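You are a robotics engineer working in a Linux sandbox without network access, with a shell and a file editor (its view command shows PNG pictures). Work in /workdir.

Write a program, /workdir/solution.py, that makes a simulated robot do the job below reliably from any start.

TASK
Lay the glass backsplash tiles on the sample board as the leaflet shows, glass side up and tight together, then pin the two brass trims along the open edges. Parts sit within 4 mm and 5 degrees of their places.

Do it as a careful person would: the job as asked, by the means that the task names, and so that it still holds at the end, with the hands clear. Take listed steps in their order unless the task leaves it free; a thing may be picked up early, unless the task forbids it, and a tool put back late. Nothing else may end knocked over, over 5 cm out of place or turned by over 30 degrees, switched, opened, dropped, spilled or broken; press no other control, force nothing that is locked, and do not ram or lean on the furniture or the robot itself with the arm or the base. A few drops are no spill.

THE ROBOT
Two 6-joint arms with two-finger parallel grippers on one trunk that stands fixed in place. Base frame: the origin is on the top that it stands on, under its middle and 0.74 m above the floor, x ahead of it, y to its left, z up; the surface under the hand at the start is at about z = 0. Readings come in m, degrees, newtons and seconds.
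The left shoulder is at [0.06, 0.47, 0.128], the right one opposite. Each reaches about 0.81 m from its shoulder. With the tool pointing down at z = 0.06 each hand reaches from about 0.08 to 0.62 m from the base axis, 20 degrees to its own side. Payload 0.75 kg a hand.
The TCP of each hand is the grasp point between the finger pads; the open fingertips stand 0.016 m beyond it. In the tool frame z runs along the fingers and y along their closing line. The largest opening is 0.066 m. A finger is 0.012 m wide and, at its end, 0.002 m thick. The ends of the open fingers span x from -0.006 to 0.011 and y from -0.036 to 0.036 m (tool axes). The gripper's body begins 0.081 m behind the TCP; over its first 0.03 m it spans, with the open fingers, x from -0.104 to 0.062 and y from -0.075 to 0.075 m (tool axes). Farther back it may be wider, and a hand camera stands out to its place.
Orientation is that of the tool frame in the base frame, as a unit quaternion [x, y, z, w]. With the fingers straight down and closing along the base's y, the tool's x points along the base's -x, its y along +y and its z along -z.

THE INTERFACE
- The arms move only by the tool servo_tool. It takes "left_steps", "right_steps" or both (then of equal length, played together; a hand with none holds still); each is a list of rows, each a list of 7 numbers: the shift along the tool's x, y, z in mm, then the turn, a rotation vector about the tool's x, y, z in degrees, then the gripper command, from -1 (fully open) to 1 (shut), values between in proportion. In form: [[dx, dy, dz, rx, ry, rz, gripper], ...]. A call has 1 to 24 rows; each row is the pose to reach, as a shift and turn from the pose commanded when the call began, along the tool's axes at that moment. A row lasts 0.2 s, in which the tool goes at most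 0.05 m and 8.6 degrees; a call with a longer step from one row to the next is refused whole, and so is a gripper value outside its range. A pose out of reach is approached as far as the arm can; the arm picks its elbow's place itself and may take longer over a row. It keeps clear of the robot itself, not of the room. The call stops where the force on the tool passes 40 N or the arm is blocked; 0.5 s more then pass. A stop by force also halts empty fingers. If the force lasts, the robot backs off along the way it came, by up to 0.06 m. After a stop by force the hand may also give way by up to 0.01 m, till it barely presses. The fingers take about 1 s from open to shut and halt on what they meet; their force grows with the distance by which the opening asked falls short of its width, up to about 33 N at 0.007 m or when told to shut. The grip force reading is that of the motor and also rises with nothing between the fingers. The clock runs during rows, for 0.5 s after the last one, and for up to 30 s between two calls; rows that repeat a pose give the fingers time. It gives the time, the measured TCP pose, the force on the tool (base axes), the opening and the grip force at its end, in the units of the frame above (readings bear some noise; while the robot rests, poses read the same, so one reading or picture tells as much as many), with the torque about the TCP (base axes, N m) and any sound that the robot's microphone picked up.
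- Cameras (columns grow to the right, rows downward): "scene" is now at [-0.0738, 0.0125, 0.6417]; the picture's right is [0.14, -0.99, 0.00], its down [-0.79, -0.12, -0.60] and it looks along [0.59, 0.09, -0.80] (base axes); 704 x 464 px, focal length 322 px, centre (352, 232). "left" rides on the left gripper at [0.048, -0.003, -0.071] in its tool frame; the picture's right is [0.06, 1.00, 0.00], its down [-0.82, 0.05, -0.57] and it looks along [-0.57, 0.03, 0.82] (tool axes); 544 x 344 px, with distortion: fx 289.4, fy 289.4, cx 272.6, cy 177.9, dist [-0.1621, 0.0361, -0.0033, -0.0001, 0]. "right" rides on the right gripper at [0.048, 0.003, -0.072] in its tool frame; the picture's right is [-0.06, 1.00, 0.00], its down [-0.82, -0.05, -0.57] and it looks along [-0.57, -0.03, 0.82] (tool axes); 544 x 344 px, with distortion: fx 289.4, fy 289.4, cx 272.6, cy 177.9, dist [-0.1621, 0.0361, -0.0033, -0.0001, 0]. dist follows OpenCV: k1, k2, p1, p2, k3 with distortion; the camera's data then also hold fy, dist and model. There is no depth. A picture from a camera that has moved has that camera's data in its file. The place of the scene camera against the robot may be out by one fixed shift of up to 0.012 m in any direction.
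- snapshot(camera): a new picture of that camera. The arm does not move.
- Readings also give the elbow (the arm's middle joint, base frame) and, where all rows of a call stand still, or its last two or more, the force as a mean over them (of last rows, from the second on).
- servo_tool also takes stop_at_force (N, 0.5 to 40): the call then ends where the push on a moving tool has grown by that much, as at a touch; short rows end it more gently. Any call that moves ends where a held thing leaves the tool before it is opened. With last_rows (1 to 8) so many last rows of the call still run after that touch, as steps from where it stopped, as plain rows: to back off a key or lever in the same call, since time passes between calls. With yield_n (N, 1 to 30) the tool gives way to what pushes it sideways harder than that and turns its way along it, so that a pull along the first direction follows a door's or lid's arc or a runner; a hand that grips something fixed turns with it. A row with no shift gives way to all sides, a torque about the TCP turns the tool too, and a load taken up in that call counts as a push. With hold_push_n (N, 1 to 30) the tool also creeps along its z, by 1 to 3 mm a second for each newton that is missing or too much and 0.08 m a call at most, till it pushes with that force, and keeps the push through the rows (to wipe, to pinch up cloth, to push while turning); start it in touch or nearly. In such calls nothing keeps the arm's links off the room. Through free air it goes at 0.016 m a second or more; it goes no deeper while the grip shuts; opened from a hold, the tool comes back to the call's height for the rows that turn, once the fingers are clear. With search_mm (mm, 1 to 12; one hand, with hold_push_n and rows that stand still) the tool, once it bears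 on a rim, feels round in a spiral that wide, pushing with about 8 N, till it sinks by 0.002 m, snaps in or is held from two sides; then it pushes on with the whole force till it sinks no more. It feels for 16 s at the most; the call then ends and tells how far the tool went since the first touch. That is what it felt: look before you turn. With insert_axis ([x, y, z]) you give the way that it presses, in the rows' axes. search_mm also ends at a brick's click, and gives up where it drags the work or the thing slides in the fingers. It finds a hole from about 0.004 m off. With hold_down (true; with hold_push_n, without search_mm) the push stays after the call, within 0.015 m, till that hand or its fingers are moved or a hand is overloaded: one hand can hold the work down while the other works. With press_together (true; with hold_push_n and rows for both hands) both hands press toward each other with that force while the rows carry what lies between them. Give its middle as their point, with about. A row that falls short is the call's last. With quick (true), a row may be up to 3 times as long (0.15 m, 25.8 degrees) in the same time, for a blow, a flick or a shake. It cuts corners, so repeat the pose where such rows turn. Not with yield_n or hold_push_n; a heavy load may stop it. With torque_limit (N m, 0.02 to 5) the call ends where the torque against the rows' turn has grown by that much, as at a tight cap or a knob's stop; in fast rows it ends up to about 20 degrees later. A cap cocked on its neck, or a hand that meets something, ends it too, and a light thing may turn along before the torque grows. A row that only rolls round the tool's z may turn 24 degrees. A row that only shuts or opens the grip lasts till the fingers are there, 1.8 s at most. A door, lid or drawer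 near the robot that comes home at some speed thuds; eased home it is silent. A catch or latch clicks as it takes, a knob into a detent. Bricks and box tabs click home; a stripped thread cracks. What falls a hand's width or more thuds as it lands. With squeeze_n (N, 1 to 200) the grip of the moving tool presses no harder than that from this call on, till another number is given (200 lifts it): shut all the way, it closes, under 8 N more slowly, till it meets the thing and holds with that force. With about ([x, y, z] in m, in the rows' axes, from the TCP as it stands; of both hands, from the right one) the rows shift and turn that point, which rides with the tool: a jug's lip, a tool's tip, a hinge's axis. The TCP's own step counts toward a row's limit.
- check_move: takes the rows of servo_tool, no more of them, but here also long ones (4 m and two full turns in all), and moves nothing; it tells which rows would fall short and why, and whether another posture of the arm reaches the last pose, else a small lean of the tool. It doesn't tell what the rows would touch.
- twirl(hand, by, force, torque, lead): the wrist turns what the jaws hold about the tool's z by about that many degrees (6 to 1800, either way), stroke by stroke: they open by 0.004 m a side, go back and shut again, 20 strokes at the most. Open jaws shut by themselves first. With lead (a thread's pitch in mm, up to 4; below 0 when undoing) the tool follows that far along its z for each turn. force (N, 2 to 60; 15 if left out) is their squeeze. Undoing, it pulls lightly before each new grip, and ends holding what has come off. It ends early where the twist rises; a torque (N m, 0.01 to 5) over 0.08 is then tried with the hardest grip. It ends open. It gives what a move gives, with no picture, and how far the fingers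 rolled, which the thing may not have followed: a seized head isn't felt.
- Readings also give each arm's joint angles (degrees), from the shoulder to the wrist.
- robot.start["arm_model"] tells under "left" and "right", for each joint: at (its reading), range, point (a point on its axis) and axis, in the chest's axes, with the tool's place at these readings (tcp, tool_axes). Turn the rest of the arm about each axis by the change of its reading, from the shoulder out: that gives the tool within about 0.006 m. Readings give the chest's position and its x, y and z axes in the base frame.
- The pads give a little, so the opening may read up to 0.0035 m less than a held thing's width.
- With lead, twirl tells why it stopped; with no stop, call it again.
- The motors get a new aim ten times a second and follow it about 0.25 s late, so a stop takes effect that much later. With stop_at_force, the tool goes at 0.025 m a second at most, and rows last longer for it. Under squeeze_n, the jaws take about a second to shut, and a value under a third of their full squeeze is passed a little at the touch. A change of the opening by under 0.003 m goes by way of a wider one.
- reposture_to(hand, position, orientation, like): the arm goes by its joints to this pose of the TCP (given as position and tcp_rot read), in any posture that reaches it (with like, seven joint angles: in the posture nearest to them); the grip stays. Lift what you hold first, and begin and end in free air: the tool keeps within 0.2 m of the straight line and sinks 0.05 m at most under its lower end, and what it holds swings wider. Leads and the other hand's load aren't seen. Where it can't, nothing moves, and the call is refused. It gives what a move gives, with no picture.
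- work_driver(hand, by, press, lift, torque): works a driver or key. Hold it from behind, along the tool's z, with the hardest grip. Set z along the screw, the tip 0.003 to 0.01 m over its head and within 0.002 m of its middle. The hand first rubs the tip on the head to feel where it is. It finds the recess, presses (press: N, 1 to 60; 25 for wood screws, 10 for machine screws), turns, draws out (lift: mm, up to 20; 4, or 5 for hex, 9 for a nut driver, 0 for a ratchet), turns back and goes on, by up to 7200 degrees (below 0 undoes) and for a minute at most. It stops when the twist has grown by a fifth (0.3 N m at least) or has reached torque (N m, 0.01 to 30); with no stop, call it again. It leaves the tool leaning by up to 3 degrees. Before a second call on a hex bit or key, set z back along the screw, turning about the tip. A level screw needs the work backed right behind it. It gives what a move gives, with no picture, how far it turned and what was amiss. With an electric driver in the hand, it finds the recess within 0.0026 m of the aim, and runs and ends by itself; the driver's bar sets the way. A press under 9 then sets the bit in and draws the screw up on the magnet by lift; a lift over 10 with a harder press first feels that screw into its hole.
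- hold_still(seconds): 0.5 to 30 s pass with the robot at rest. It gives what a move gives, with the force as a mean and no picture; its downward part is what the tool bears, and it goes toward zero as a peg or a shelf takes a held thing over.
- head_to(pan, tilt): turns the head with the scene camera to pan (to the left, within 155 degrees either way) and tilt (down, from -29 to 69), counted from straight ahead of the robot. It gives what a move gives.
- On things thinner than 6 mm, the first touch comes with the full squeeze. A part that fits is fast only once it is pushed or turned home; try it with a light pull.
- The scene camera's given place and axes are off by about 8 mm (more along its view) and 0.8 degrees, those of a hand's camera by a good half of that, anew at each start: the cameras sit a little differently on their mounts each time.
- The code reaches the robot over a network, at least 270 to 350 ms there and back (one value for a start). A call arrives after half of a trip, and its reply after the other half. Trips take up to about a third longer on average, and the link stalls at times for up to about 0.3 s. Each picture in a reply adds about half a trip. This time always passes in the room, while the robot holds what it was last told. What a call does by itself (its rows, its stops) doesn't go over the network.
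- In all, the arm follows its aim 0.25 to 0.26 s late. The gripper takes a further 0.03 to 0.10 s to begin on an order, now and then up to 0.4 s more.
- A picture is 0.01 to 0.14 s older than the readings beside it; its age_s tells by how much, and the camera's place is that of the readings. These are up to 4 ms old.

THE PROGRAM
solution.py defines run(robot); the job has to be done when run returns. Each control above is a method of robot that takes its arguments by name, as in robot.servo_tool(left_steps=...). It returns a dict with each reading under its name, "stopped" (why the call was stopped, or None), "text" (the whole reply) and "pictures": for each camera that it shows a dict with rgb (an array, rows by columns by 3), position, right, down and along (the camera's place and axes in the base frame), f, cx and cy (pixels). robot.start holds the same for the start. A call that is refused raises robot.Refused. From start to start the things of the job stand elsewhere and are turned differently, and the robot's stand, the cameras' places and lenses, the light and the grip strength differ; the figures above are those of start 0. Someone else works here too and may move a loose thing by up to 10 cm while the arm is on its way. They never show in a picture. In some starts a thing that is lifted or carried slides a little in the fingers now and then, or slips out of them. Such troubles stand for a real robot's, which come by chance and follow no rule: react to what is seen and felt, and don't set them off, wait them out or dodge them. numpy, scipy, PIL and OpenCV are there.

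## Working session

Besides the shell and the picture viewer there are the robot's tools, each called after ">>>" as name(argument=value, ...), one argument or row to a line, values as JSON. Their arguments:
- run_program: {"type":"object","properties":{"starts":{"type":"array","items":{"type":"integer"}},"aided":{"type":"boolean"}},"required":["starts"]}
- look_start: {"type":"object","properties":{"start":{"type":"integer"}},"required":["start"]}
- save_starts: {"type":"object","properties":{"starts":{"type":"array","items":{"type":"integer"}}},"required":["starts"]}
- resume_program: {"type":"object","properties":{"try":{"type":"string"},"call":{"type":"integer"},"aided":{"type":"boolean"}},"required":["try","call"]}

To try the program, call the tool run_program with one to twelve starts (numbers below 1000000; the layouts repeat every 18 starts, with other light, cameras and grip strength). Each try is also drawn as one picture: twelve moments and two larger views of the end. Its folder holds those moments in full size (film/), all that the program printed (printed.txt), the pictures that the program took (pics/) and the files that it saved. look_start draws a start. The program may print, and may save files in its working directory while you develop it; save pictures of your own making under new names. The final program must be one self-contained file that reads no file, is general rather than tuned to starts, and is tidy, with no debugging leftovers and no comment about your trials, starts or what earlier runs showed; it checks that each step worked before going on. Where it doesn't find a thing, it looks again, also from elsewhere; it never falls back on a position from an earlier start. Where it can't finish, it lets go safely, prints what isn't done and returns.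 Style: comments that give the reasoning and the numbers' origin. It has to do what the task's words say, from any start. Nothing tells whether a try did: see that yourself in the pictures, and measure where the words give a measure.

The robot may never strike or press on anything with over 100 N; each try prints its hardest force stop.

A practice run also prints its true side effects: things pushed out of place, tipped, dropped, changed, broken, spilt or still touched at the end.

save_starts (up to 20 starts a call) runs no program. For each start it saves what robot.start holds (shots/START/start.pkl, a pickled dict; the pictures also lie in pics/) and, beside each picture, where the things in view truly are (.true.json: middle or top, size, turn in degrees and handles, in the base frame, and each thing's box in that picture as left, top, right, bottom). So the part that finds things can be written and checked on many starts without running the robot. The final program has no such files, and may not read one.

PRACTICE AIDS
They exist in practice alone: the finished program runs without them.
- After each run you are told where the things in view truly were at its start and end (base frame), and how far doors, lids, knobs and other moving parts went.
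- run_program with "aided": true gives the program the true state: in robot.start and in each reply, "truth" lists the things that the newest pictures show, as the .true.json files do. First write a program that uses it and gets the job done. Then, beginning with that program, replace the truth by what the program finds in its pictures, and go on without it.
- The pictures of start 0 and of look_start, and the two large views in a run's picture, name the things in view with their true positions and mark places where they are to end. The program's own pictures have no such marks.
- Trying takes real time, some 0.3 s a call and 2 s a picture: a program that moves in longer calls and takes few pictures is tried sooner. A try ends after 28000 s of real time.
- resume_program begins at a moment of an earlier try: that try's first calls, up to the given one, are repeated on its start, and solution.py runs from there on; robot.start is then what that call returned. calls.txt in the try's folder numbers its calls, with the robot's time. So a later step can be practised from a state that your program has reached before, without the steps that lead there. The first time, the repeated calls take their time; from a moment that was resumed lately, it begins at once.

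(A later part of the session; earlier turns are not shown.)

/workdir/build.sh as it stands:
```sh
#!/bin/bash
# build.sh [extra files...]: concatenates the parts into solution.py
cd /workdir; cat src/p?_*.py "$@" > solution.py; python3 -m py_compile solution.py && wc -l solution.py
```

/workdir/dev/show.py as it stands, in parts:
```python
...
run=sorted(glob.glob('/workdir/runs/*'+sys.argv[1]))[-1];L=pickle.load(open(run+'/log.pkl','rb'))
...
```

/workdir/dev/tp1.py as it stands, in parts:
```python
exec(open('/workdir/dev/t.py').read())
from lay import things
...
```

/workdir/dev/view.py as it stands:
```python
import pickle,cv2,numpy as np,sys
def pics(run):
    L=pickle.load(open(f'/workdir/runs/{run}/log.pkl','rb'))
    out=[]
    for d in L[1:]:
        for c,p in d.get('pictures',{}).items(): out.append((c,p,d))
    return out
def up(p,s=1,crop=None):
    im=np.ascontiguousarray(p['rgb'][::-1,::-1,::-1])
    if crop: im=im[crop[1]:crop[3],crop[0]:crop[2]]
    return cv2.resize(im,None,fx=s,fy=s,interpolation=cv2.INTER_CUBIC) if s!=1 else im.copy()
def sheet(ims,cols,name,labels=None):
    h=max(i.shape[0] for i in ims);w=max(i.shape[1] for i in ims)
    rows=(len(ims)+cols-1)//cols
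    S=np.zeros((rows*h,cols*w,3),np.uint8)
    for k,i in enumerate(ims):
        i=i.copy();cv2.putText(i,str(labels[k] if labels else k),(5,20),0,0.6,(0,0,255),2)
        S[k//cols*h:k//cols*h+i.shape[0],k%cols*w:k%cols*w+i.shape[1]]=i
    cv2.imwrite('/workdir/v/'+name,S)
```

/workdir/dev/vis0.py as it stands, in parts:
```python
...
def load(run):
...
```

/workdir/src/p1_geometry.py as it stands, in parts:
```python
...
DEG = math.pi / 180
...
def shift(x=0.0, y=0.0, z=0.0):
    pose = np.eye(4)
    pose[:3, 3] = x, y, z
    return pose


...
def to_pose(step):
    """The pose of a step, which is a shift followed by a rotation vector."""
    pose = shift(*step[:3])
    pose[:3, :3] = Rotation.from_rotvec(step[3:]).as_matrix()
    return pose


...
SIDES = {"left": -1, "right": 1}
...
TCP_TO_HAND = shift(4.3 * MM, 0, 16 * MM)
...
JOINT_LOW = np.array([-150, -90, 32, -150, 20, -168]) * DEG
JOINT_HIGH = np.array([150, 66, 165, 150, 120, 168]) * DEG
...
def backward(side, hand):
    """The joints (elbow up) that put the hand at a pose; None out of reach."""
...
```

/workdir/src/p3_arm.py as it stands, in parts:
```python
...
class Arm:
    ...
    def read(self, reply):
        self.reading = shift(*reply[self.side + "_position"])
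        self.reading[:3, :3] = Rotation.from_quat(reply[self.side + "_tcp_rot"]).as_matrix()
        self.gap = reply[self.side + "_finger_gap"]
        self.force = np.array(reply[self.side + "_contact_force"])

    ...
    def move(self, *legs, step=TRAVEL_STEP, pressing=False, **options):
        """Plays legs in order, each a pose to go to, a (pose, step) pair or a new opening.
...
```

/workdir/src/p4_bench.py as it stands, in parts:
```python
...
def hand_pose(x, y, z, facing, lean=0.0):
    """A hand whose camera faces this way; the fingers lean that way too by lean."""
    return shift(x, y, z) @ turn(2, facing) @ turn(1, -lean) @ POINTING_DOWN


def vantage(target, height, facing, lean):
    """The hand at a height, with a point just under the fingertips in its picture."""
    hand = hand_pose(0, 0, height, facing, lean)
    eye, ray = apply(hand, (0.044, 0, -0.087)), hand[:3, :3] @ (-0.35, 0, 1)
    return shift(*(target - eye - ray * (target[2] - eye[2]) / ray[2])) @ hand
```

>>> run_program(
  starts=[4],
  aided=true,
)

```text
start 4: the program ran to its end; ended at 9 s after 4 calls; force stops 0; side effects: none; picture: runs/006_start4/film.png
truly, at the start (base frame, m): sample board middle [0.302, 0.061, 0.017], turned -98.0 degrees; green tile middle [0.464, 0.527, 0.026], turned -81.0 degrees; green tile middle [0.385, 0.514, 0.026], turned -81.0 degrees; green half tile middle [0.404, 0.396, 0.026], turned -81.0 degrees; blue mosaic strip middle [0.275, -0.199, 0.026], turned -91.0 degrees; white half tile middle [0.325, 0.384, 0.026], turned -81.0 degrees; white tile middle [0.34, -0.198, 0.026], turned -91.0 degrees; white tile middle [0.306, 0.502, 0.026], turned -81.0 degrees; green tile middle [0.155, -0.194, 0.026], turned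 -91.0 degrees; teal tile middle [0.227, 0.49, 0.026], turned -81.0 degrees; teal half tile middle [0.483, 0.408, 0.026], turned -81.0 degrees; short brass trim middle [0.238, -0.435, 0.012], turned -19.0 degrees; long brass trim middle [0.237, -0.351, 0.028], turned -1.0 degrees; trim board middle [0.239, -0.251, 0.015], turned -91.0 degrees; leaflet middle [0.574, 0.092, 0.133], turned -90.0 degrees; tile board middle [0.363, 0.465, 0.011], turned -81.0 degrees
truly, at the end (base frame, m): sample board middle [0.302, 0.061, 0.017], turned -98.0 degrees; green tile middle [0.464, 0.527, 0.026], turned -81.0 degrees; green tile middle [0.385, 0.514, 0.026], turned -81.0 degrees; green half tile middle [0.404, 0.396, 0.026], turned -81.0 degrees; blue mosaic strip middle [0.275, -0.199, 0.026], turned -91.0 degrees; white half tile middle [0.325, 0.384, 0.026], turned -81.0 degrees; white tile middle [0.34, -0.198, 0.026], turned -91.0 degrees; white tile middle [0.306, 0.502, 0.026], turned -81.0 degrees; green tile middle [0.155, -0.194, 0.026], turned -91.0 degrees; teal tile middle [0.227, 0.49, 0.026], turned -81.0 degrees; teal half tile middle [0.483, 0.408, 0.026], turned -81.0 degrees; short brass trim middle [0.238, -0.435, 0.012], turned -19.0 degrees; long brass trim middle [0.237, -0.351, 0.028], turned -1.0 degrees; tile board middle [0.363, 0.465, 0.011], turned -81.0 degrees; trim board middle [0.239, -0.251, 0.015], turned -91.0 degrees; round vase middle [0.55, -0.56, 0.095], turned 110.0 degrees
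2 t=4 p0 mount True
4 t=8 p1 mount True
Traceback (most recent call last):
  File "solution.py", line 985, in run
    try: _run(_Spy(robot))
         ~~~~^^^^^^^^^^^^^
  File "solution.py", line 885, in run
    a.move(vantage(np.array([0.33,0.05,0.02]),0.22,s*45*DEG,-10*DEG))
    ~~~~~~^^^^^^^^^^^^^^^^^^^^^^^^^^^^^^^^^^^^^^^^^^^^^^^^^^^^^^^^^^^
  File "solution.py", line 721, in move
    for ahead in self.line(joints, goal, pace):
                 ~~~~~~~~~^^^^^^^^^^^^^^^^^^^^
  File "solution.py", line 699, in line
    raise Trouble(f"the {self.side} arm can't reach {np.round(goal[:3, 3], 3)}")
<run_path>.Trouble: the left arm can't reach [0.3 0.1 0.2]

calls 4 pics 2 sim s 8.5 cpu 1
```

```bash
cd /workdir && python3 - <<'EOF'
s=open('dev/e4.py').read()
s=s.replace("a.move(vantage(np.array([0.33,0.05,0.02]),0.22,s*45*DEG,-10*DEG))","a.move(hand_pose(0.22,-0.14*s,0.19,s*35*DEG,0))")
open('dev/e4.py','w').write(s)
exec(open('/workdir/dev/t.py').read())
for z in (.1,.15,.2,.25):
  for lean in (-20,-10,0,10):
    print(z,lean,[round(r,2) for r in np.arange(.1,.7,.02) if (q:=backward('left',hand_pose(.06+r,.47,z,0,lean*DEG))) is not None and np.all(q>JOINT_LOW) and np.all(q<JOINT_HIGH)][::1][0:1],[round(r,2) for r in np.arange(.1,.7,.02) if (q:=backward('left',hand_pose(.06+r,.47,z,0,lean*DEG))) is not None and np.all(q>JOINT_LOW) and np.all(q<JOINT_HIGH)][-1:])
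EOF
./build.sh dev/e4.py src/debug.py
```

```text
0.1 -20 [np.float64(0.1)] [np.float64(0.48)]
0.1 -10 [np.float64(0.1)] [np.float64(0.52)]
0.1 0 [np.float64(0.1)] [np.float64(0.56)]
0.1 10 [np.float64(0.1)] [np.float64(0.58)]
0.15 -20 [np.float64(0.1)] [np.float64(0.46)]
0.15 -10 [np.float64(0.1)] [np.float64(0.5)]
0.15 0 [np.float64(0.1)] [np.float64(0.54)]
0.15 10 [np.float64(0.1)] [np.float64(0.58)]
0.2 -20 [np.float64(0.1)] [np.float64(0.42)]
0.2 -10 [np.float64(0.1)] [np.float64(0.48)]
0.2 0 [np.float64(0.1)] [np.float64(0.5)]
0.2 10 [np.float64(0.1)] [np.float64(0.54)]
0.25 -20 [np.float64(0.1)] [np.float64(0.34)]
0.25 -10 [np.float64(0.1)] [np.float64(0.44)]
0.25 0 [np.float64(0.1)] [np.float64(0.48)]
0.25 10 [np.float64(0.1)] [np.float64(0.52)]
989 solution.py
```

>>> run_program(
  starts=[4],
  aided=true,
)

```text
start 4: the program ran to its end; ended at 237 s after 111 calls; force stops 0; side effects: none; picture: runs/007_start4/film.png
truly, at the start (base frame, m): sample board middle [0.302, 0.061, 0.017], turned -98.0 degrees; green tile middle [0.464, 0.527, 0.026], turned -81.0 degrees; green tile middle [0.385, 0.514, 0.026], turned -81.0 degrees; green half tile middle [0.404, 0.396, 0.026], turned -81.0 degrees; blue mosaic strip middle [0.275, -0.199, 0.026], turned -91.0 degrees; white half tile middle [0.325, 0.384, 0.026], turned -81.0 degrees; white tile middle [0.34, -0.198, 0.026], turned -91.0 degrees; white tile middle [0.306, 0.502, 0.026], turned -81.0 degrees; green tile middle [0.155, -0.194, 0.026], turned -91.0 degrees; teal tile middle [0.227, 0.49, 0.026], turned -81.0 degrees; teal half tile middle [0.483, 0.408, 0.026], turned -81.0 degrees; short brass trim middle [0.238, -0.435, 0.012], turned -19.0 degrees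; long brass trim middle [0.237, -0.351, 0.028], turned -1.0 degrees; trim board middle [0.239, -0.251, 0.015], turned -91.0 degrees; leaflet middle [0.574, 0.092, 0.133], turned -90.0 degrees; tile board middle [0.363, 0.465, 0.011], turned -81.0 degrees
truly, at the end (base frame, m): sample board middle [0.302, 0.061, 0.017], turned -98.0 degrees; green tile middle [0.391, 0.133, 0.024], turned -98.0 degrees; green tile middle [0.374, 0.035, 0.028], turned -101.0 degrees; green half tile middle [0.363, -0.039, 0.024], turned 80.0 degrees; blue mosaic strip middle [0.22, -0.198, 0.026], turned -91.0 degrees; blue mosaic strip middle [0.275, -0.199, 0.026], turned -91.0 degrees; white tile middle [0.34, -0.198, 0.026], turned -91.0 degrees; green tile middle [0.155, -0.194, 0.026], turned -91.0 degrees; short brass trim middle [0.238, -0.435, 0.012], turned -19.0 degrees; long brass trim middle [0.237, -0.351, 0.028], turned -1.0 degrees; tile board middle [0.363, 0.465, 0.011], turned -81.0 degrees; trim board middle [0.239, -0.251, 0.015], turned -91.0 degrees; round vase middle [0.55, -0.56, 0.095], turned 110.0 degrees
  -0.3   0.2] [-6.8  4.9 -2.1]
53 t=121 p21 err [-1.5  0.5  1.4  0.1 -0.6 -0.1] [-1.3  3.7  4.6]
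55 t=124 p22 pushed [-2.9 -1.  -1.5  0.2  0.1  0.2] [-2.7  0.6  5.2]
58 t=129 p24 board True [-0.4 -1.5  1.9  0.1  0.5  0.4]
58 t=129 p24 truth [('sample boar', [0.302, 0.061, 0.017], -98.0), ('green tile', [0.391, 0.133, 0.024], -98.0)]
60 t=134 p25 tile True [ 0.9 -3.9 -4.8  0.1 -0.   0.5] [0.4 0.1 0.3 0.6 0.6 0.1]
61 t=138 p25 err [ 1.9  2.5 -2.4 -0.6  0.6 -0. ]
62 t=138 p26 tile True [-0.1  0.3  1.6  0.2 -0.1  0.1] [0.4 0.1 0.2 0.4 0.3 0.1]
65 t=143 p26 err [ 0.9 -0.6  2.1  0.5  0.2  0.2]
66 t=145 p26 gap 0.0486
68 t=147 p27 inhand 0.92 [-0.5  0.9  0.  -0.1 -0.2 -0.3] 0.0486
70 t=153 p28 inhand 0.93 [-0.4  0.2 -0.  -0.5 -0.4  0. ] 0.0486
70 t=153 p28 board True [-0.5 -1.8 -0.9 -0.   0.1 -0.1] [0.7 0.5 0.9 0.2 0.3 0.2]
71 t=156 p28 err [-2.7 -0.9 -1.4  0.3 -0.8  0.1] [ 4.8 -7.1  7.5]
72 t=156 p29 board True [ 0.1  1.1 -0.6 -0.1 -0.2 -0.1] [0.8 0.6 0.7 0.2 0.2 0.2]
73 t=159 p29 slide [ -1.1 -12.8   0.4   0.6  -0.2  -0.2] [-1.7  0.8  2.1]
77 t=167 p31 err [-2.  -0.3  0.6  0.3 -0.3 -0. ] [-3.2  4.2  0.8]
79 t=170 p32 pushed [-2.4 -2.7  0.4  0.3 -0.1  0.3] [ 2.5 -8.7  7.1]
82 t=174 p34 board True [-0.4 -0.6  0.3  0.  -0.   0. ]
82 t=174 p34 truth [('sample boar', [0.302, 0.061, 0.017], -98.0), ('green tile', [0.374, 0.035, 0.028], -101.0)]
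84 t=179 p35 tile True [-0.6 -4.9 -4.3 -0.4 -0.7  0.6] [0.1 0.1 0.3 0.8 0.8 0.2]
85 t=183 p35 err [ 0.4  1.5 -2.7 -0.7  0.4 -0.2]
86 t=183 p36 tile True [-0.4  0.4  1.   0.2  0.2  0. ] [0.1 0.1 0.2 0.6 0.4 0.2]
89 t=188 p36 err [-0.  -1.1  1.7  0.3  0.1  0. ]
90 t=190 p36 gap 0.0485
92 t=192 p37 inhand 0.96 [ 1.   1.7 -0.6  0.3  1.2 -0.1] 0.0485
95 t=202 p38 inhand 0.84 [-1.7 -0.3  1.4 -0.8 -4.  -0.2] 0.0485
95 t=202 p38 board True [ 0.9 -1.6  0.3  0.1  0.  -0.1] [0.3 0.3 1.  0.4 0.4 0.1]
96 t=206 p38 err [ 1.3 -0.1 -1.8 -0.2  0.4 -0. ] [ 0.  -2.5  2.9]
97 t=206 p39 board False [0. 0. 0. 0. 0. 0.] [0.3 0.3 1.  0.4 0.4 0.1]
98 t=209 p39 slide [ -1.5 -11.8  -1.6   0.5  -0.   -0.6] [-2.8  0.7 -1.5]
102 t=216 p41 err [ 0.1  1.2 -0.2 -0.1  0.3 -0. ] [-5.2  8.8 -2.1]
104 t=220 p42 pushed [ 1.3 -0.3  1.2  0.1 -0.3  0.2] [ 2.4 -6.4  1.3]
107 t=224 p44 board True [ 0.2 -0.5 -0.2 -0.1  0.2  0.2]
107 t=224 p44 truth [('sample boar', [0.302, 0.061, 0.017], -98.0), ('green tile', [0.391, 0.133, 0.024], -98.0), ('green tile', [0.374, 0.035, 0.028], -101.0), ('green half ', [0.363, -0.039, 0.024], 80.0)]
calls 111 pics 46 sim s 236.5 cpu 12
```

```bash
cd /workdir && head -32 runs/007_start4/printed.txt; python3 dev/show.py 007_start4 15:35 4
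```

```text
2 t=4 p0 mount True
4 t=8 p1 mount True
8 t=17 p3 left err [ 3.9 -3.2 -9.9 -0.2 -1.7 -0. ] back 0.01 True (0.89, array([20.8, -3.3, -3.2,  0.3, -2.2, -1. ]))
10 t=21 p4 left err [ 0.1 -0.3 -2.1  0.4 -0.1  0.1] back 0.0 True (0.97, array([ 0. , -1.1, -0.4, -0.4, -0.1,  0.2]))
12 t=25 p5 left err [ 1.7  0.3 -1.2  0.  -0.1  0.3] back 0.0 False None
14 t=30 p6 left err [-0.2  1.1  1.7 -0.1  0.4 -0.3] back 0.0 True (0.93, array([-1.9,  2.6,  0.3,  0. , -0. ,  0.4]))
16 t=34 p7 left err [ 1.1 -1.3 -2.3 -0.3 -0.4  0.1] back 0.0 True (0.88, array([ 1.4, -0.1,  0.1,  0.3, -0.1, -0. ]))
18 t=38 p8 left err [ 0.7 -1.4 -3.2 -0.7 -0.5 -0.3] back 0.0 True (0.88, array([ 0.4,  0.4, -0.3,  0.1, -0.3, -0. ]))
22 t=52 p9 right err [ 3.6  3.5 -7.2 -0.6 -1.  -0.1] back 0.13 True (0.86, array([ -0.2, -15.9,   4.2,  -4.1,   2.1,   1. ]))
24 t=56 p10 right err [ 2.1  0.4 -8.1 -0.6 -0.3 -0.1] back 0.02 True (0.89, array([-0.4, -2.2, -0.6, -0.1,  0.1, -0. ]))
26 t=60 p11 right err [ 4.9 -2.1 -8.5 -0.9  0.3 -0.5] back 0.01 True (0.84, array([ 0.2, -1.2, -0.5,  0.2,  0.6,  0.3]))
28 t=66 p12 right err [-3.1  1.3 -2.8 -0.2 -0.6  0.4] back 0.0 True (0.79, array([-1.1, -0.4,  0. ,  0. ,  0.3, -0.1]))
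30 t=70 p13 right err [-0.8  1.6 -2.1  0.3 -0.2 -0.1] back 0.02 True (0.72, array([ 0.4,  1.6, -0.5, -0.1,  0.3, -0.2]))
32 t=74 p14 right err [ 1.8  0.5 -2.9  0.6 -0.2  0.3] back 0.04 True (0.83, array([-0.8,  0.2,  1. ,  0.7,  0.2,  0.2]))
34 t=84 p14 [-0.8  0.2 -0.7  2.3  2.3  2.6  1.5  0.5 -0.2 -3.6  0.7  2.1] [295.1  61.4  20.   -0.   -0.  -97.8] [0.3 0.4 0.6 0.2 0.3 0.5 0.3 0.4 0.7 0.2 0.4 0.5]
36 t=89 p15 tile True [ 1.6 -4.  -4.8  0.1 -0.1  0.4] [0.4 0.1 0.3 0.6 0.6 0.1]
37 t=93 p15 err [ 1.8  2.8 -2.8 -0.8  0.6 -0.1]
38 t=93 p16 tile True [ 0.1  0.6  1.4  0.2 -0.1  0.1] [0.4 0.1 0.2 0.4 0.3 0.1]
41 t=98 p16 err [ 0.8 -0.5  0.9 -0.1  0.1  0.3]
42 t=100 p16 gap 0.0491
44 t=102 p17 inhand 0.9 [-0.4  1.1  0.4 -0.3  0.2  0.2] 0.0491
46 t=107 p18 inhand 0.96 [-0.3  0.2 -0.3  0.1 -0.5  0. ] 0.0491
46 t=107 p18 board True [ 0.6  1.2  0.5  0.1 -0.2 -0. ] [1.7 0.7 1.4 0.6 0.5 0.3]
47 t=111 p18 err [-1.5  0.1  0.3  0.3 -0.4 -0.3] [-6.5  7.3 -2.3]
48 t=111 p19 board True [ 0.5  1.7 -1.8 -0.1 -0.5 -0.4] [1.9 0.5 1.1 0.6 0.3 0.2]
49 t=113 p19 slide [  1.6 -12.8   2.1   0.6  -0.3   0.2] [-6.8  4.9 -2.1]
53 t=121 p21 err [-1.5  0.5  1.4  0.1 -0.6 -0.1] [-1.3  3.7  4.6]
55 t=124 p22 pushed [-2.9 -1.  -1.5  0.2  0.1  0.2] [-2.7  0.6  5.2]
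58 t=129 p24 board True [-0.4 -1.5  1.9  0.1  0.5  0.4]
58 t=129 p24 truth [('sample boar', [0.302, 0.061, 0.017], -98.0), ('green tile', [0.391, 0.133, 0.024], -98.0)]
60 t=134 p25 tile True [ 0.9 -3.9 -4.8  0.1 -0.   0.5] [0.4 0.1 0.3 0.6 0.6 0.1]
61 t=138 p25 err [ 1.9  2.5 -2.4 -0.6  0.6 -0. ]
```

View /workdir/v/a.png

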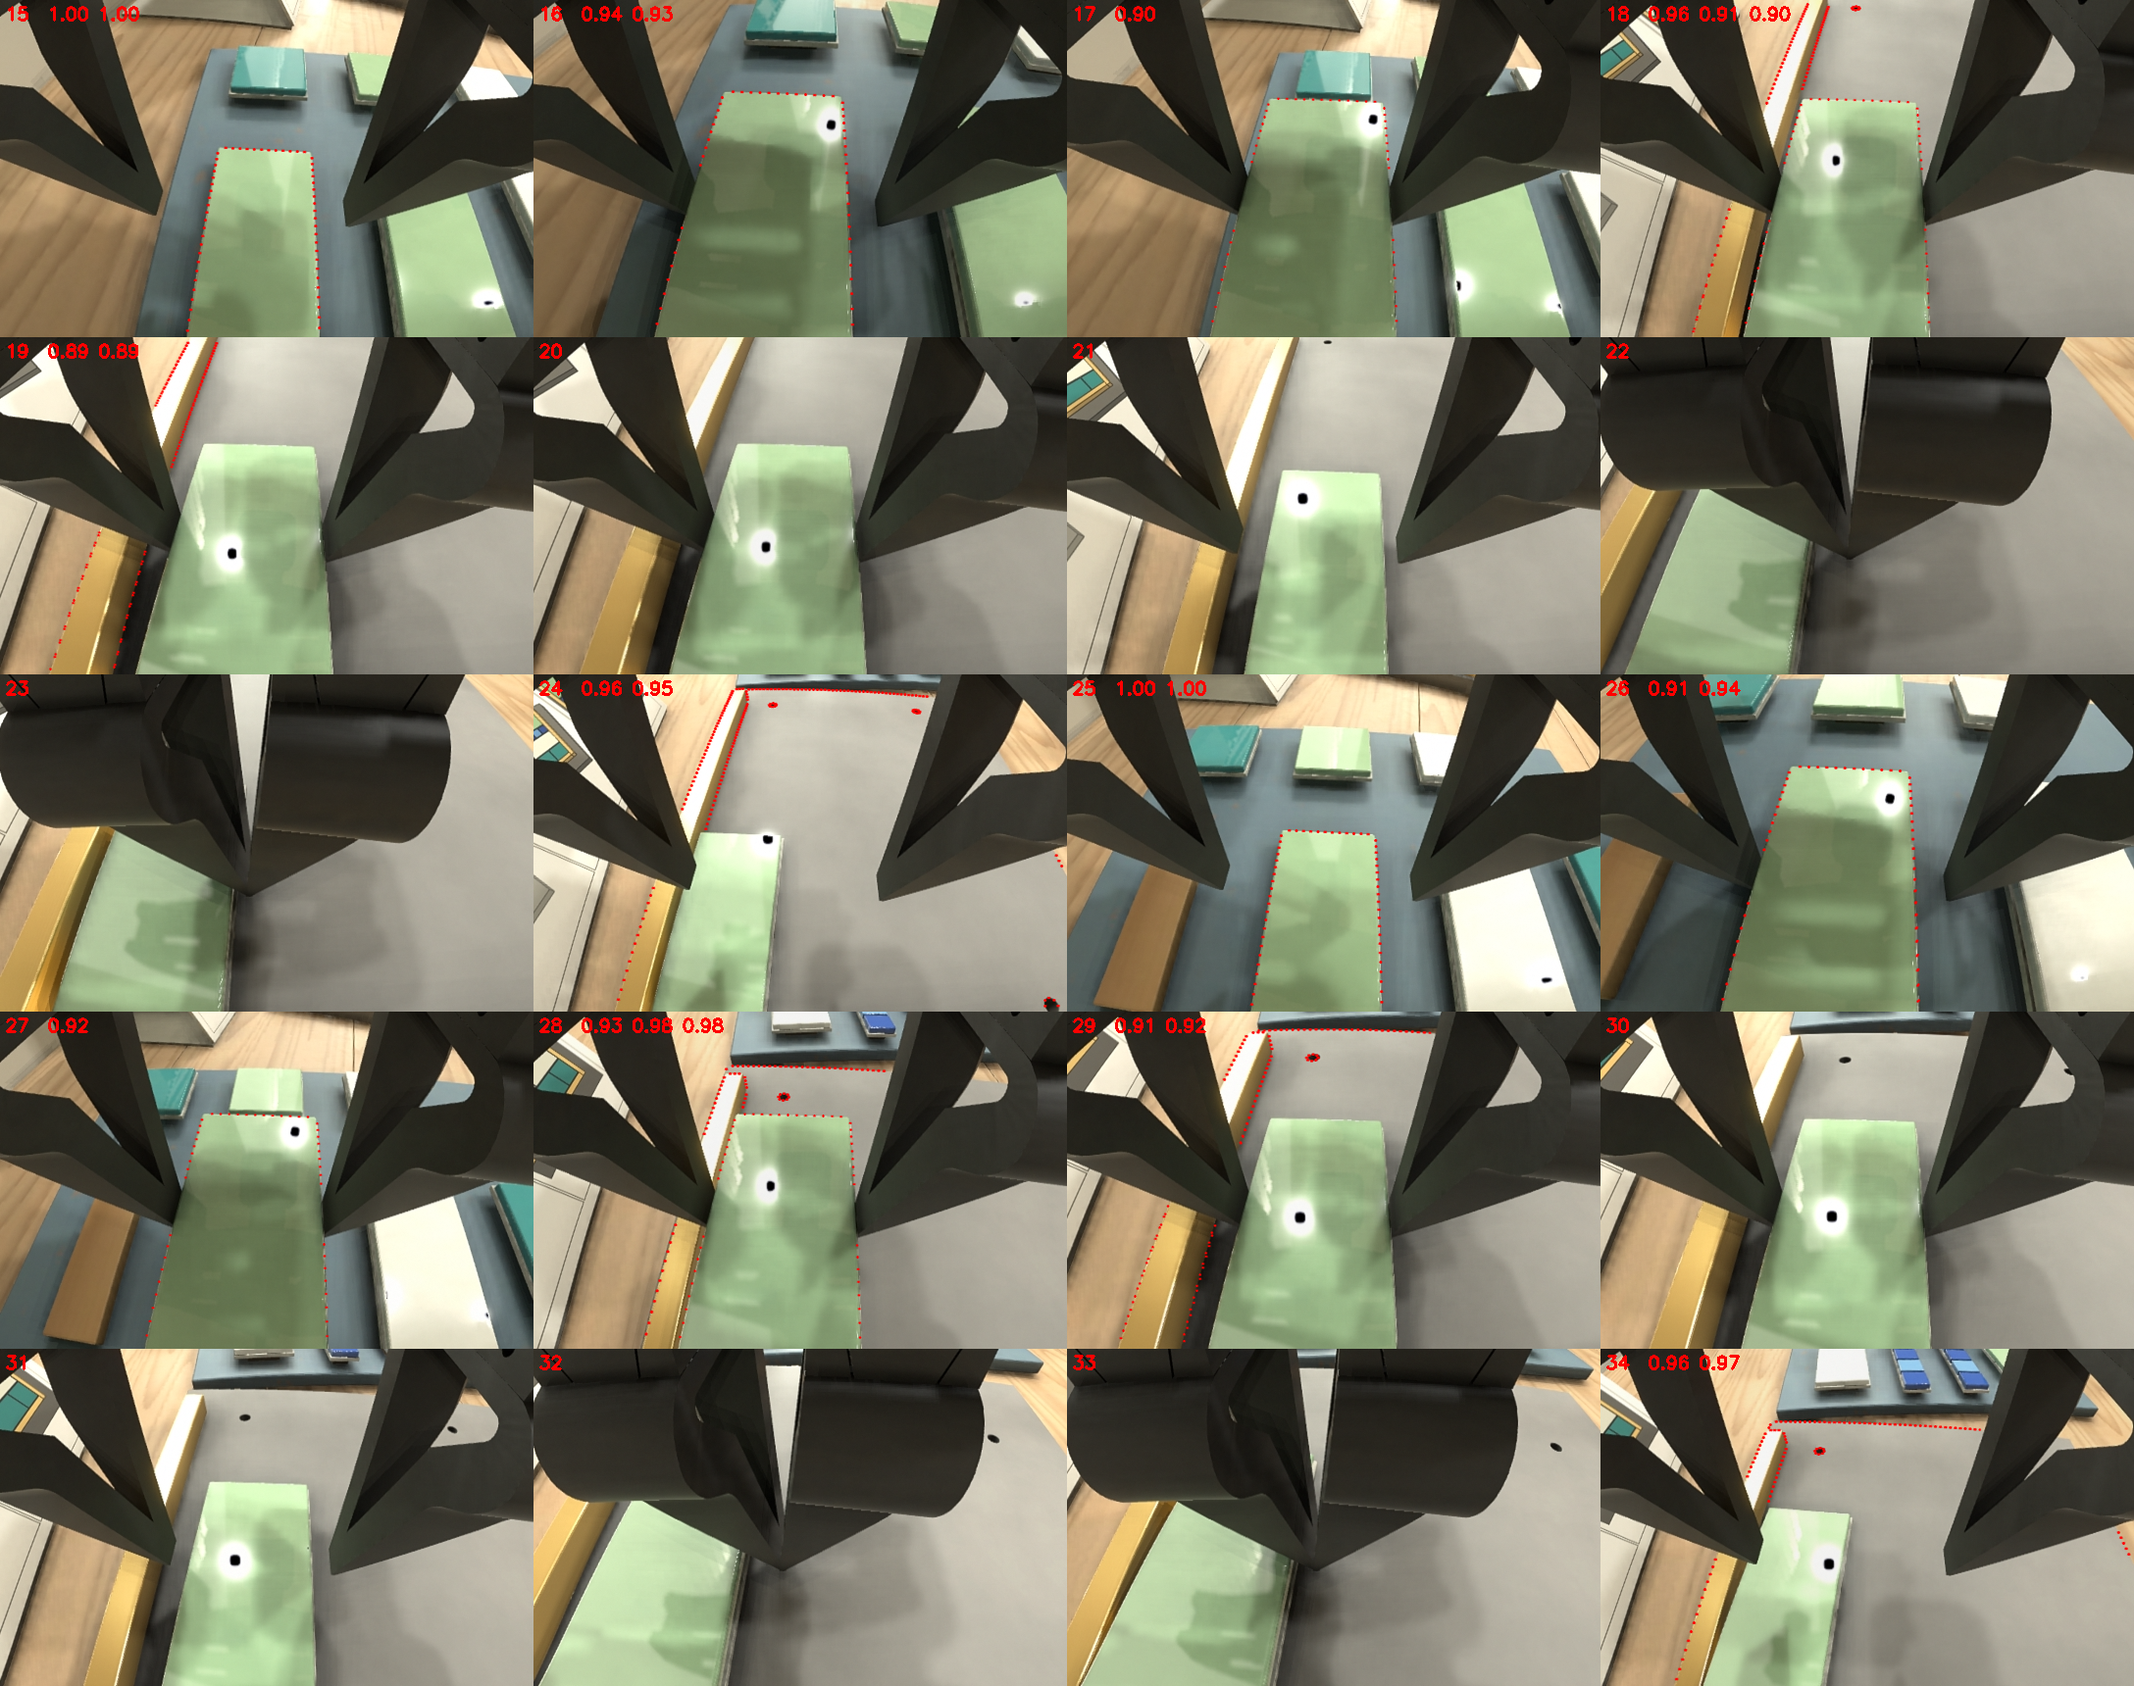

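```bash
cd /workdir && cat > dev/jm.py <<'EOF'
exec(open('/workdir/dev/t.py').read())
def newlog(run): return pickle.load(open(sorted(glob.glob('/workdir/runs/*'+run))[-1]+'/log.pkl','rb'))
def rd(r,h):
    M=shift(*r[h+'_position']);M[:3,:3]=Rotation.from_quat(r[h+'_tcp_rot']).as_matrix();return M
def seq(run,h):
    L=newlog(run);s=int(run.split('start')[1])
    st=pickle.load(open(f'/workdir/shots/{s}/start.pkl','rb'));C=rd(st,h);out=[]
    for c in L['calls']:
        if c['name']=='servo_tool' and h+'_steps' in c['args']:
            rows=[C@to_pose(np.array(r[:6])/U) for r in c['args'][h+'_steps']];C=rows[-1]
            out.append(dict(n=c['n'],q=np.array([backward(h,P@TCP_TO_HAND) for P in rows]),r=backward(h,rd(c['reply'],h)@TCP_TO_HAND),t=c['reply']['time_s'],stop=c['reply']['stopped'],text=c['reply']['text']))
    return out
if __name__=='__main__':
    for h in SIDES:
        S=seq('007_start4',h);last=None
        for d in S[:60 if h=='left' else 30]:
            q=d['q'];k=len(q)
            lead=(q[-2]-q[-1])/DEG if k>1 else np.zeros(6)
            print(h[0],d['n'],k,'q',np.round(q[-1]/DEG).astype(int),'moved',np.round((d['r']-(last if last is not None else d['r']))/DEG,1),'lead',np.sign(np.round(lead,1)).astype(int),'err',np.round((d['r']-q[-1])/DEG,2));last=d['r']
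EOF
python3 dev/jm.py; python3 dev/show.py 007_start4 16,26,45,44 2 2 nodots
```

```text
l 1 14 q [  3 -28 119   0  89   3] moved [0. 0. 0. 0. 0. 0.] lead [0 0 0 0 0 0] err [ 0.68 -0.46  0.5  -0.83 -0.45  0.81]
l 5 15 q [-64   3  91   0  87 -29] moved [-66.9  31.5 -27.6   1.   -1.8 -31.9] lead [-1  1 -1  1  1  1] err [-0.06  0.67  0.16  0.27 -0.05  0.21]
l 7 12 q [-59  37  39   0 119   0] moved [  5.2  34.4 -52.4  -0.3  33.   28.8] lead [ 1  1 -1 -1  1  1] err [0.23 1.14 0.   0.03 0.11 0.38]
l 9 14 q [-62  20  76  -2  82 -65] moved [ -3.7 -17.3  37.   -1.9 -37.8 -65.7] lead [-1 -1  1 -1 -1 -1] err [-0.06  0.46  0.01  0.14  0.05 -0.  ]
l 11 10 q [ -52   19   81  -17   75 -102] moved [ 10.6  -1.    5.  -15.5  -7.2 -37.1] lead [ 1 -1  1 -1 -1 -1] err [ 0.16  0.32  0.24 -0.03 -0.27  0.07]
l 13 20 q [-59  -2 118  -2  37  -3] moved [ -8.  -21.3  36.8  15.  -38.1  99.6] lead [-1 -1  1  1 -1  1] err [-0.05 -0.15  0.45 -0.19 -0.43  0.5 ]
l 15 12 q [-57  19  77  -2  81  49] moved [  2.6  22.  -41.3   0.2  45.   52. ] lead [ 1  1 -1 -1  1  1] err [-0.12  0.86 -0.46  0.22  0.19 -0.13]
l 17 13 q [-67  23  71  12  86  79] moved [-10.1   4.2  -6.6  15.1   4.8  29.4] lead [-1  1 -1  1  1  1] err [-0.15  1.27 -0.72  0.41  0.52  0.14]
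l 19 24 q [-21 -25 119   0  85   5] moved [ 46.2 -49.   48.3 -13.4  -1.6 -73.1] lead [-1  1 -1  1 -1  1] err [ 0.17  0.42 -0.16 -0.3  -0.19  0.61]
l 20 10 q [  3 -28 119  -3  87   0] moved [25.2 -3.4  0.7 -3.2  1.8 -4.5] lead [0 0 0 0 0 0] err [ 0.93 -0.23  0.03 -0.82 -0.06  0.79]
l 35 19 q [  8  15 100  -3  63  86] moved [  4.1  43.8 -19.1   0.5 -23.4  85.5] lead [0 0 0 0 0 0] err [ 0.16  1.4  -0.42 -0.8  -0.1   0.74]
l 37 12 q [  8  17 105  -2  55  85] moved [-0.4  2.3  5.   0.  -7.5 -0.8] lead [ 0  1  1  0 -1  1] err [ 0.01  0.78 -0.18 -0.91  0.41  0.69]
l 39 4 q [  8  17 105  -2  55  85] moved [ 0.2 -0.4  0.   0.  -0.8 -0.3] lead [ 1 -1 -1  1 -1 -1] err [ 0.19  0.6  -0.07 -0.94 -0.31  0.59]
l 40 4 q [  8  17 105  -2  55  85] moved [-0.2 -0.  -0.   0.   0.4  0.2] lead [-1 -1 -1  1  1 -1] err [ 0.03  0.57 -0.05 -1.09 -0.05  0.9 ]
l 41 4 q [  8  17 105  -2  55  85] moved [-0.   0.  -0.4  0.4  0.4 -0.8] lead [ 0  1 -1  1  1 -1] err [-0.02  0.61 -0.42 -0.84  0.28  0.28]
l 42 1 q [  8  17 105  -2  55  85] moved [ 0.  -0.   0.1 -0.  -0.2  0. ] lead [0 0 0 0 0 0] err [ 0.01  0.61 -0.34 -0.85  0.04  0.32]
l 43 8 q [  8  14 102  -2  62  85] moved [ 0.1 -3.3 -3.3 -0.2  7.1 -0.1] lead [ 0 -1 -1  1  1 -1] err [ 0.16  0.9  -0.37 -0.89  0.37  0.41]
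l 45 17 q [-47  24  87  -1  67  47] moved [-55.5  10.5 -14.7   1.5   4.9 -38.3] lead [-1  1 -1  1  1 -1] err [ 0.05  1.07  0.05 -0.06 -0.05  0.04]
l 47 11 q [-47  27  89  -1  62  47] moved [-0.   1.9  2.5  0.1 -5.5  0.2] lead [ 0  1  1  1 -1 -1] err [ 0.06  0.08  0.03 -0.09  0.05  0.38]
l 49 6 q [-46  27  90  -2  61  48] moved [ 0.5 -0.3  0.8 -1.  -1.4  0.8] lead [ 1 -1  1 -1 -1  1] err [-0.33 -0.11 -0.01 -0.35 -0.33 -0.29]
l 51 8 q [-46  25  88  -2  65  48] moved [ 0.4 -1.2 -2.4 -0.1  4.6  0.5] lead [ 1 -1 -1 -1  1  1] err [ 0.14  0.69 -0.53 -0.4   0.33  0.19]
l 53 12 q [-49  22  98  -2  58  45] moved [-3.1 -3.2  9.9  0.1 -6.6 -2.9] lead [-1  1  1 -1 -1  1] err [-0.    0.15 -0.27  0.07  0.64  0.07]
l 55 9 q [-48  25  93  -3  60  47] moved [ 1.5  2.9 -4.8 -0.7  1.9  2. ] lead [ 1  1 -1 -1  1  1] err [-0.39  0.22 -0.49 -0.41  0.81  0.04]
l 57 11 q [-48  20  91  -3  67  47] moved [ 0.  -4.6 -2.3  0.7  6.5 -0.6] lead [0 0 0 0 0 0] err [ 0.18  0.46 -0.22  0.23 -0.05  0.08]
l 59 17 q [  8   1 119  -3  58  86] moved [ 55.8 -18.4  28.7  -1.4  -8.8  39.4] lead [0 0 0 0 0 0] err [-0.02  1.38 -0.2  -1.2  -0.04  0.67]
l 61 13 q [  8   5 124  -2  49  85] moved [-0.2  3.5  4.9  0.5 -8.8 -0.9] lead [ 0  1  1  0 -1  0] err [-0.04  0.89 -0.02 -1.09  0.18  0.73]
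l 63 4 q [  8   4 124  -2  49  85] moved [ 0.1 -1.3 -0.1  0.2  0.1 -0.2] lead [ 1 -1 -1  1  1 -1] err [-0.05 -0.06 -0.01 -1.    0.19  0.62]
l 64 4 q [  8   5 124  -2  49  84] moved [-0.1  1.1 -0.   0.2 -0.1 -0.3] lead [-1  1 -1  1 -1 -1] err [-0.14  0.77  0.03 -0.92  0.12  0.42]
l 65 4 q [  8   5 124  -2  49  84] moved [-0.  -0.7 -0.1  0.1 -0.1 -0.2] lead [ 1 -1 -1  1  1 -1] err [-0.16  0.13  0.   -0.9   0.02  0.18]
l 66 1 q [  8   5 124  -2  49  84] moved [-0.1  0.   0.  -0.  -0.   0.2] lead [0 0 0 0 0 0] err [-0.21  0.14  0.01 -0.9   0.    0.39]
l 67 8 q [  8   0 120  -2  57  84] moved [ 0.1 -4.9 -3.3 -0.   7.9  0. ] lead [ 0 -1 -1  1  1 -1] err [ 0.06  0.02  0.08 -0.78  0.15  0.38]
l 69 20 q [-56  39  61  -1  78  38] moved [-63.4  40.6 -61.    1.7  22.5 -46.5] lead [-1  1 -1  1  1 -1] err [-0.11  1.83 -1.79  0.11  1.26  0.11]
l 71 11 q [-56  40  66  -1  72  38] moved [-0.3  0.   5.8  0.8 -7.  -0.9] lead [ 0  1  1  1 -1 -1] err [-0.02  0.6  -0.91  0.35  0.88 -0.21]
l 73 5 q [-55  39  68  -1  71  38] moved [ 0.4 -1.4  2.3 -0.7 -1.9  0.9] lead [ 1 -1  1 -1 -1  1] err [-0.26  0.08 -0.3   0.12 -0.01 -0.16]
l 75 8 q [-55  38  65  -1  74  39] moved [ 0.1 -0.7 -2.3 -0.1  4.1  0.2] lead [ 1 -1 -1 -1  1  1] err [-0.17  0.81 -0.31 -0.01  0.29 -0.01]
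l 77 12 q [-58  34  76  -2  67  37] moved [-2.4 -3.7 10.7 -1.  -7.1 -2.1] lead [-1  1  1  0 -1  0] err [-0.04  0.26 -0.28  0.3   0.49 -0.1 ]
l 79 9 q [-56  37  71  -3  69  38] moved [ 1.5  3.  -5.2 -0.8  2.3  2. ] lead [ 1  1 -1 -1  1  1] err [-0.49  0.33 -0.23 -0.31  0.46 -0.09]
l 81 10 q [-57  33  68  -3  76  38] moved [-0.2 -3.2 -3.8  0.5  7.  -0.6] lead [0 0 0 0 0 0] err [-0.14  1.03 -0.99  0.13  0.56 -0.14]
l 83 17 q [-14   6 112   2  62  61] moved [ 42.6 -28.4  45.6   4.1 -15.4  23.5] lead [0 0 0 0 0 0] err [ 0.24 -0.29  0.44 -0.63 -0.16  0.25]
l 85 12 q [-14  10 116   2  53  60] moved [-0.1  4.8  3.8 -0.3 -7.6 -0.5] lead [ 1  1  1  1 -1 -1] err [ 0.07  0.47 -0.06 -0.64  0.28  0.54]
l 87 4 q [-14  10 116   3  53  60] moved [-0.2 -0.6 -0.1  0.4 -0.1 -0.6] lead [-1 -1 -1  1  1 -1] err [ 0.05  0.11 -0.2  -0.74  0.14  0.47]
l 88 4 q [-14  10 116   3  54  60] moved [-0.1  0.6  0.2  0.4  0.  -0.5] lead [-1  1  1  1  1 -1] err [ 0.03  0.68 -0.02 -0.47  0.14  0.12]
l 89 4 q [-15  10 116   3  54  60] moved [-0.  -0.7 -0.2  0.2  0.1  0. ] lead [-1 -1 -1  1  1  1] err [ 0.02  0.11 -0.2  -0.33  0.23  0.15]
l 90 1 q [-15  10 116   3  54  60] moved [ 0.2 -0.1  0.1 -0.4 -0.3  0.6] lead [0 0 0 0 0 0] err [ 0.17  0.04 -0.08 -0.75 -0.06  0.71]
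l 91 9 q [-14   6 113   2  61  61] moved [ 0.  -4.1 -3.5 -0.8  7.5  1. ] lead [ 1 -1 -1 -1  1  1] err [ 0.03  0.31 -0.38 -0.75  0.39  0.49]
l 93 24 q [-50  28  80  -2  69 -85] moved [ -35.2   21.7  -31.7   -3.5    8.  -145.5] lead [ 1 -1  1  1 -1  1] err [ 0.28 -0.51  0.6   0.13 -0.13  0.64]
l 94 14 q [ -59   51   38   -4   86 -144] moved [ -9.2  24.8 -44.6  -2.   18.5 -59.8] lead [-1  1 -1 -1  1 -1] err [ 0.1   1.51 -1.48 -0.08  1.07  0.17]
l 96 12 q [ -58   48   52   -8   73 -142] moved [  1.   -4.3  14.9  -3.4 -14.    1.9] lead [ 0  1  1 -1 -1  1] err [-0.    0.52 -0.43  0.    0.42  0.  ]
l 98 6 q [ -57   46   54   -8   72 -142] moved [ 0.2 -1.3  2.5 -0.2 -1.6  1. ] lead [ 1 -1  1 -1 -1  1] err [-0.2   0.47 -0.31  0.03 -0.05  0.47]
l 100 8 q [ -57   45   51   -8   76 -142] moved [ 0.2 -0.9 -2.2  0.1  3.9 -1.1] lead [ 1 -1 -1 -1  1 -1] err [-0.03  0.63  0.28  0.08 -0.03 -0.22]
l 102 12 q [ -61   42   61   -5   70 -146] moved [-4.  -2.8  8.8  2.3 -5.3 -3.8] lead [ 0  1  1 -1 -1  1] err [ 0.07  0.83 -0.92  0.04  0.8  -0.02]
l 104 9 q [ -60   46   55   -5   72 -144] moved [ 1.5  3.2 -5.9 -0.1  2.7  1.6] lead [ 1  1 -1 -1  1  1] err [-0.27  0.85 -0.77  0.16  0.63 -0.15]
l 106 11 q [ -60   42   51   -5   79 -145] moved [-0.3 -2.7 -4.3  0.3  6.8 -0.9] lead [0 0 0 0 0 0] err [ 0.03  1.29 -1.17  0.35  0.48 -0.12]
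l 108 24 q [-60  20  83  -2  74  -3] moved [  0.6 -21.9  31.8   3.1  -5.8 142.2] lead [ 0  1 -1 -1  1 -1] err [ 0.04  1.99 -0.63  0.15  0.24 -0.51]
l 109 3 q [-60  21  82  -2  74  -3] moved [ 0.  -0.   0.2 -0.1 -0.   0.1] lead [-1 -1  1  1 -1  1] err [-0.    0.67  0.14  0.28 -0.16 -0.01]
l 111 18 q [  4 -28 120  -3  86   1] moved [ 65.1 -50.2  37.5  -1.7  12.3   5.1] lead [0 0 0 0 0 0] err [ 1.16 -0.36  0.22 -0.86 -0.06  1.08]
r 3 18 q [ -3 -28 119   0  89  -3] moved [0. 0. 0. 0. 0. 0.] lead [0 0 0 0 0 0] err [-1.15 -0.9   0.56  0.95 -0.06 -1.28]
r 21 18 q [ 66  38  38   0 120   0] moved [ 69.6  66.  -80.1  -1.7  30.5   3.6] lead [ 1  1 -1 -1  1 -1] err [ 0.24 -0.35  0.78 -0.66 -0.46 -0.04]
r 23 13 q [ 66  47  31   4 102  60] moved [  0.6   8.7  -6.7   4.3 -18.   59.9] lead [ 1  1 -1  1 -1  1] err [ 0.13 -0.51  1.4  -0.3  -0.93 -0.02]
r 25 11 q [ 58  46  35  19  95 103] moved [-8.4  0.7  2.6 14.7 -6.7 43.9] lead [-1 -1  1  1 -1  1] err [-0.06  0.57 -0.01 -0.23 -0.07  0.  ]
r 27 21 q [64 18 91  4 46 -2] moved [   6.5  -29.    56.2  -14.9  -49.  -105.9] lead [ 1 -1  1 -1 -1 -1] err [ 0.11  0.06  0.43 -0.63 -0.1   0.04]
r 29 13 q [ 62  44  36   4 100 -54] moved [ -2.   26.2 -55.9   0.3  54.5 -51.7] lead [-1  1 -1  1  1 -1] err [-0.01  0.38 -0.22 -0.31  0.19 -0.1 ]
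r 31 9 q [ 71  43  36 -11 101 -88] moved [  8.9  -0.4   0.7 -15.3   1.2 -34.4] lead [ 1 -1  1 -1 -1 -1] err [ 0.26  0.73 -0.38 -0.43  0.39 -0.19]
r 33 24 q [ 35 -20 115   0  85 -11] moved [-36.1 -62.7  78.8  11.9 -16.6  77. ] lead [ 1  1 -1 -1 -1 -1] err [ 0.29  0.54 -0.    0.06 -0.53 -0.29]
r 34 14 q [ -5 -28 119   4  88  -5] moved [-41.   -9.6   4.6   4.9   3.3   5.5] lead [0 0 0 0 0 0] err [-1.14 -0.72  0.33  1.08 -0.1  -1.05]
```

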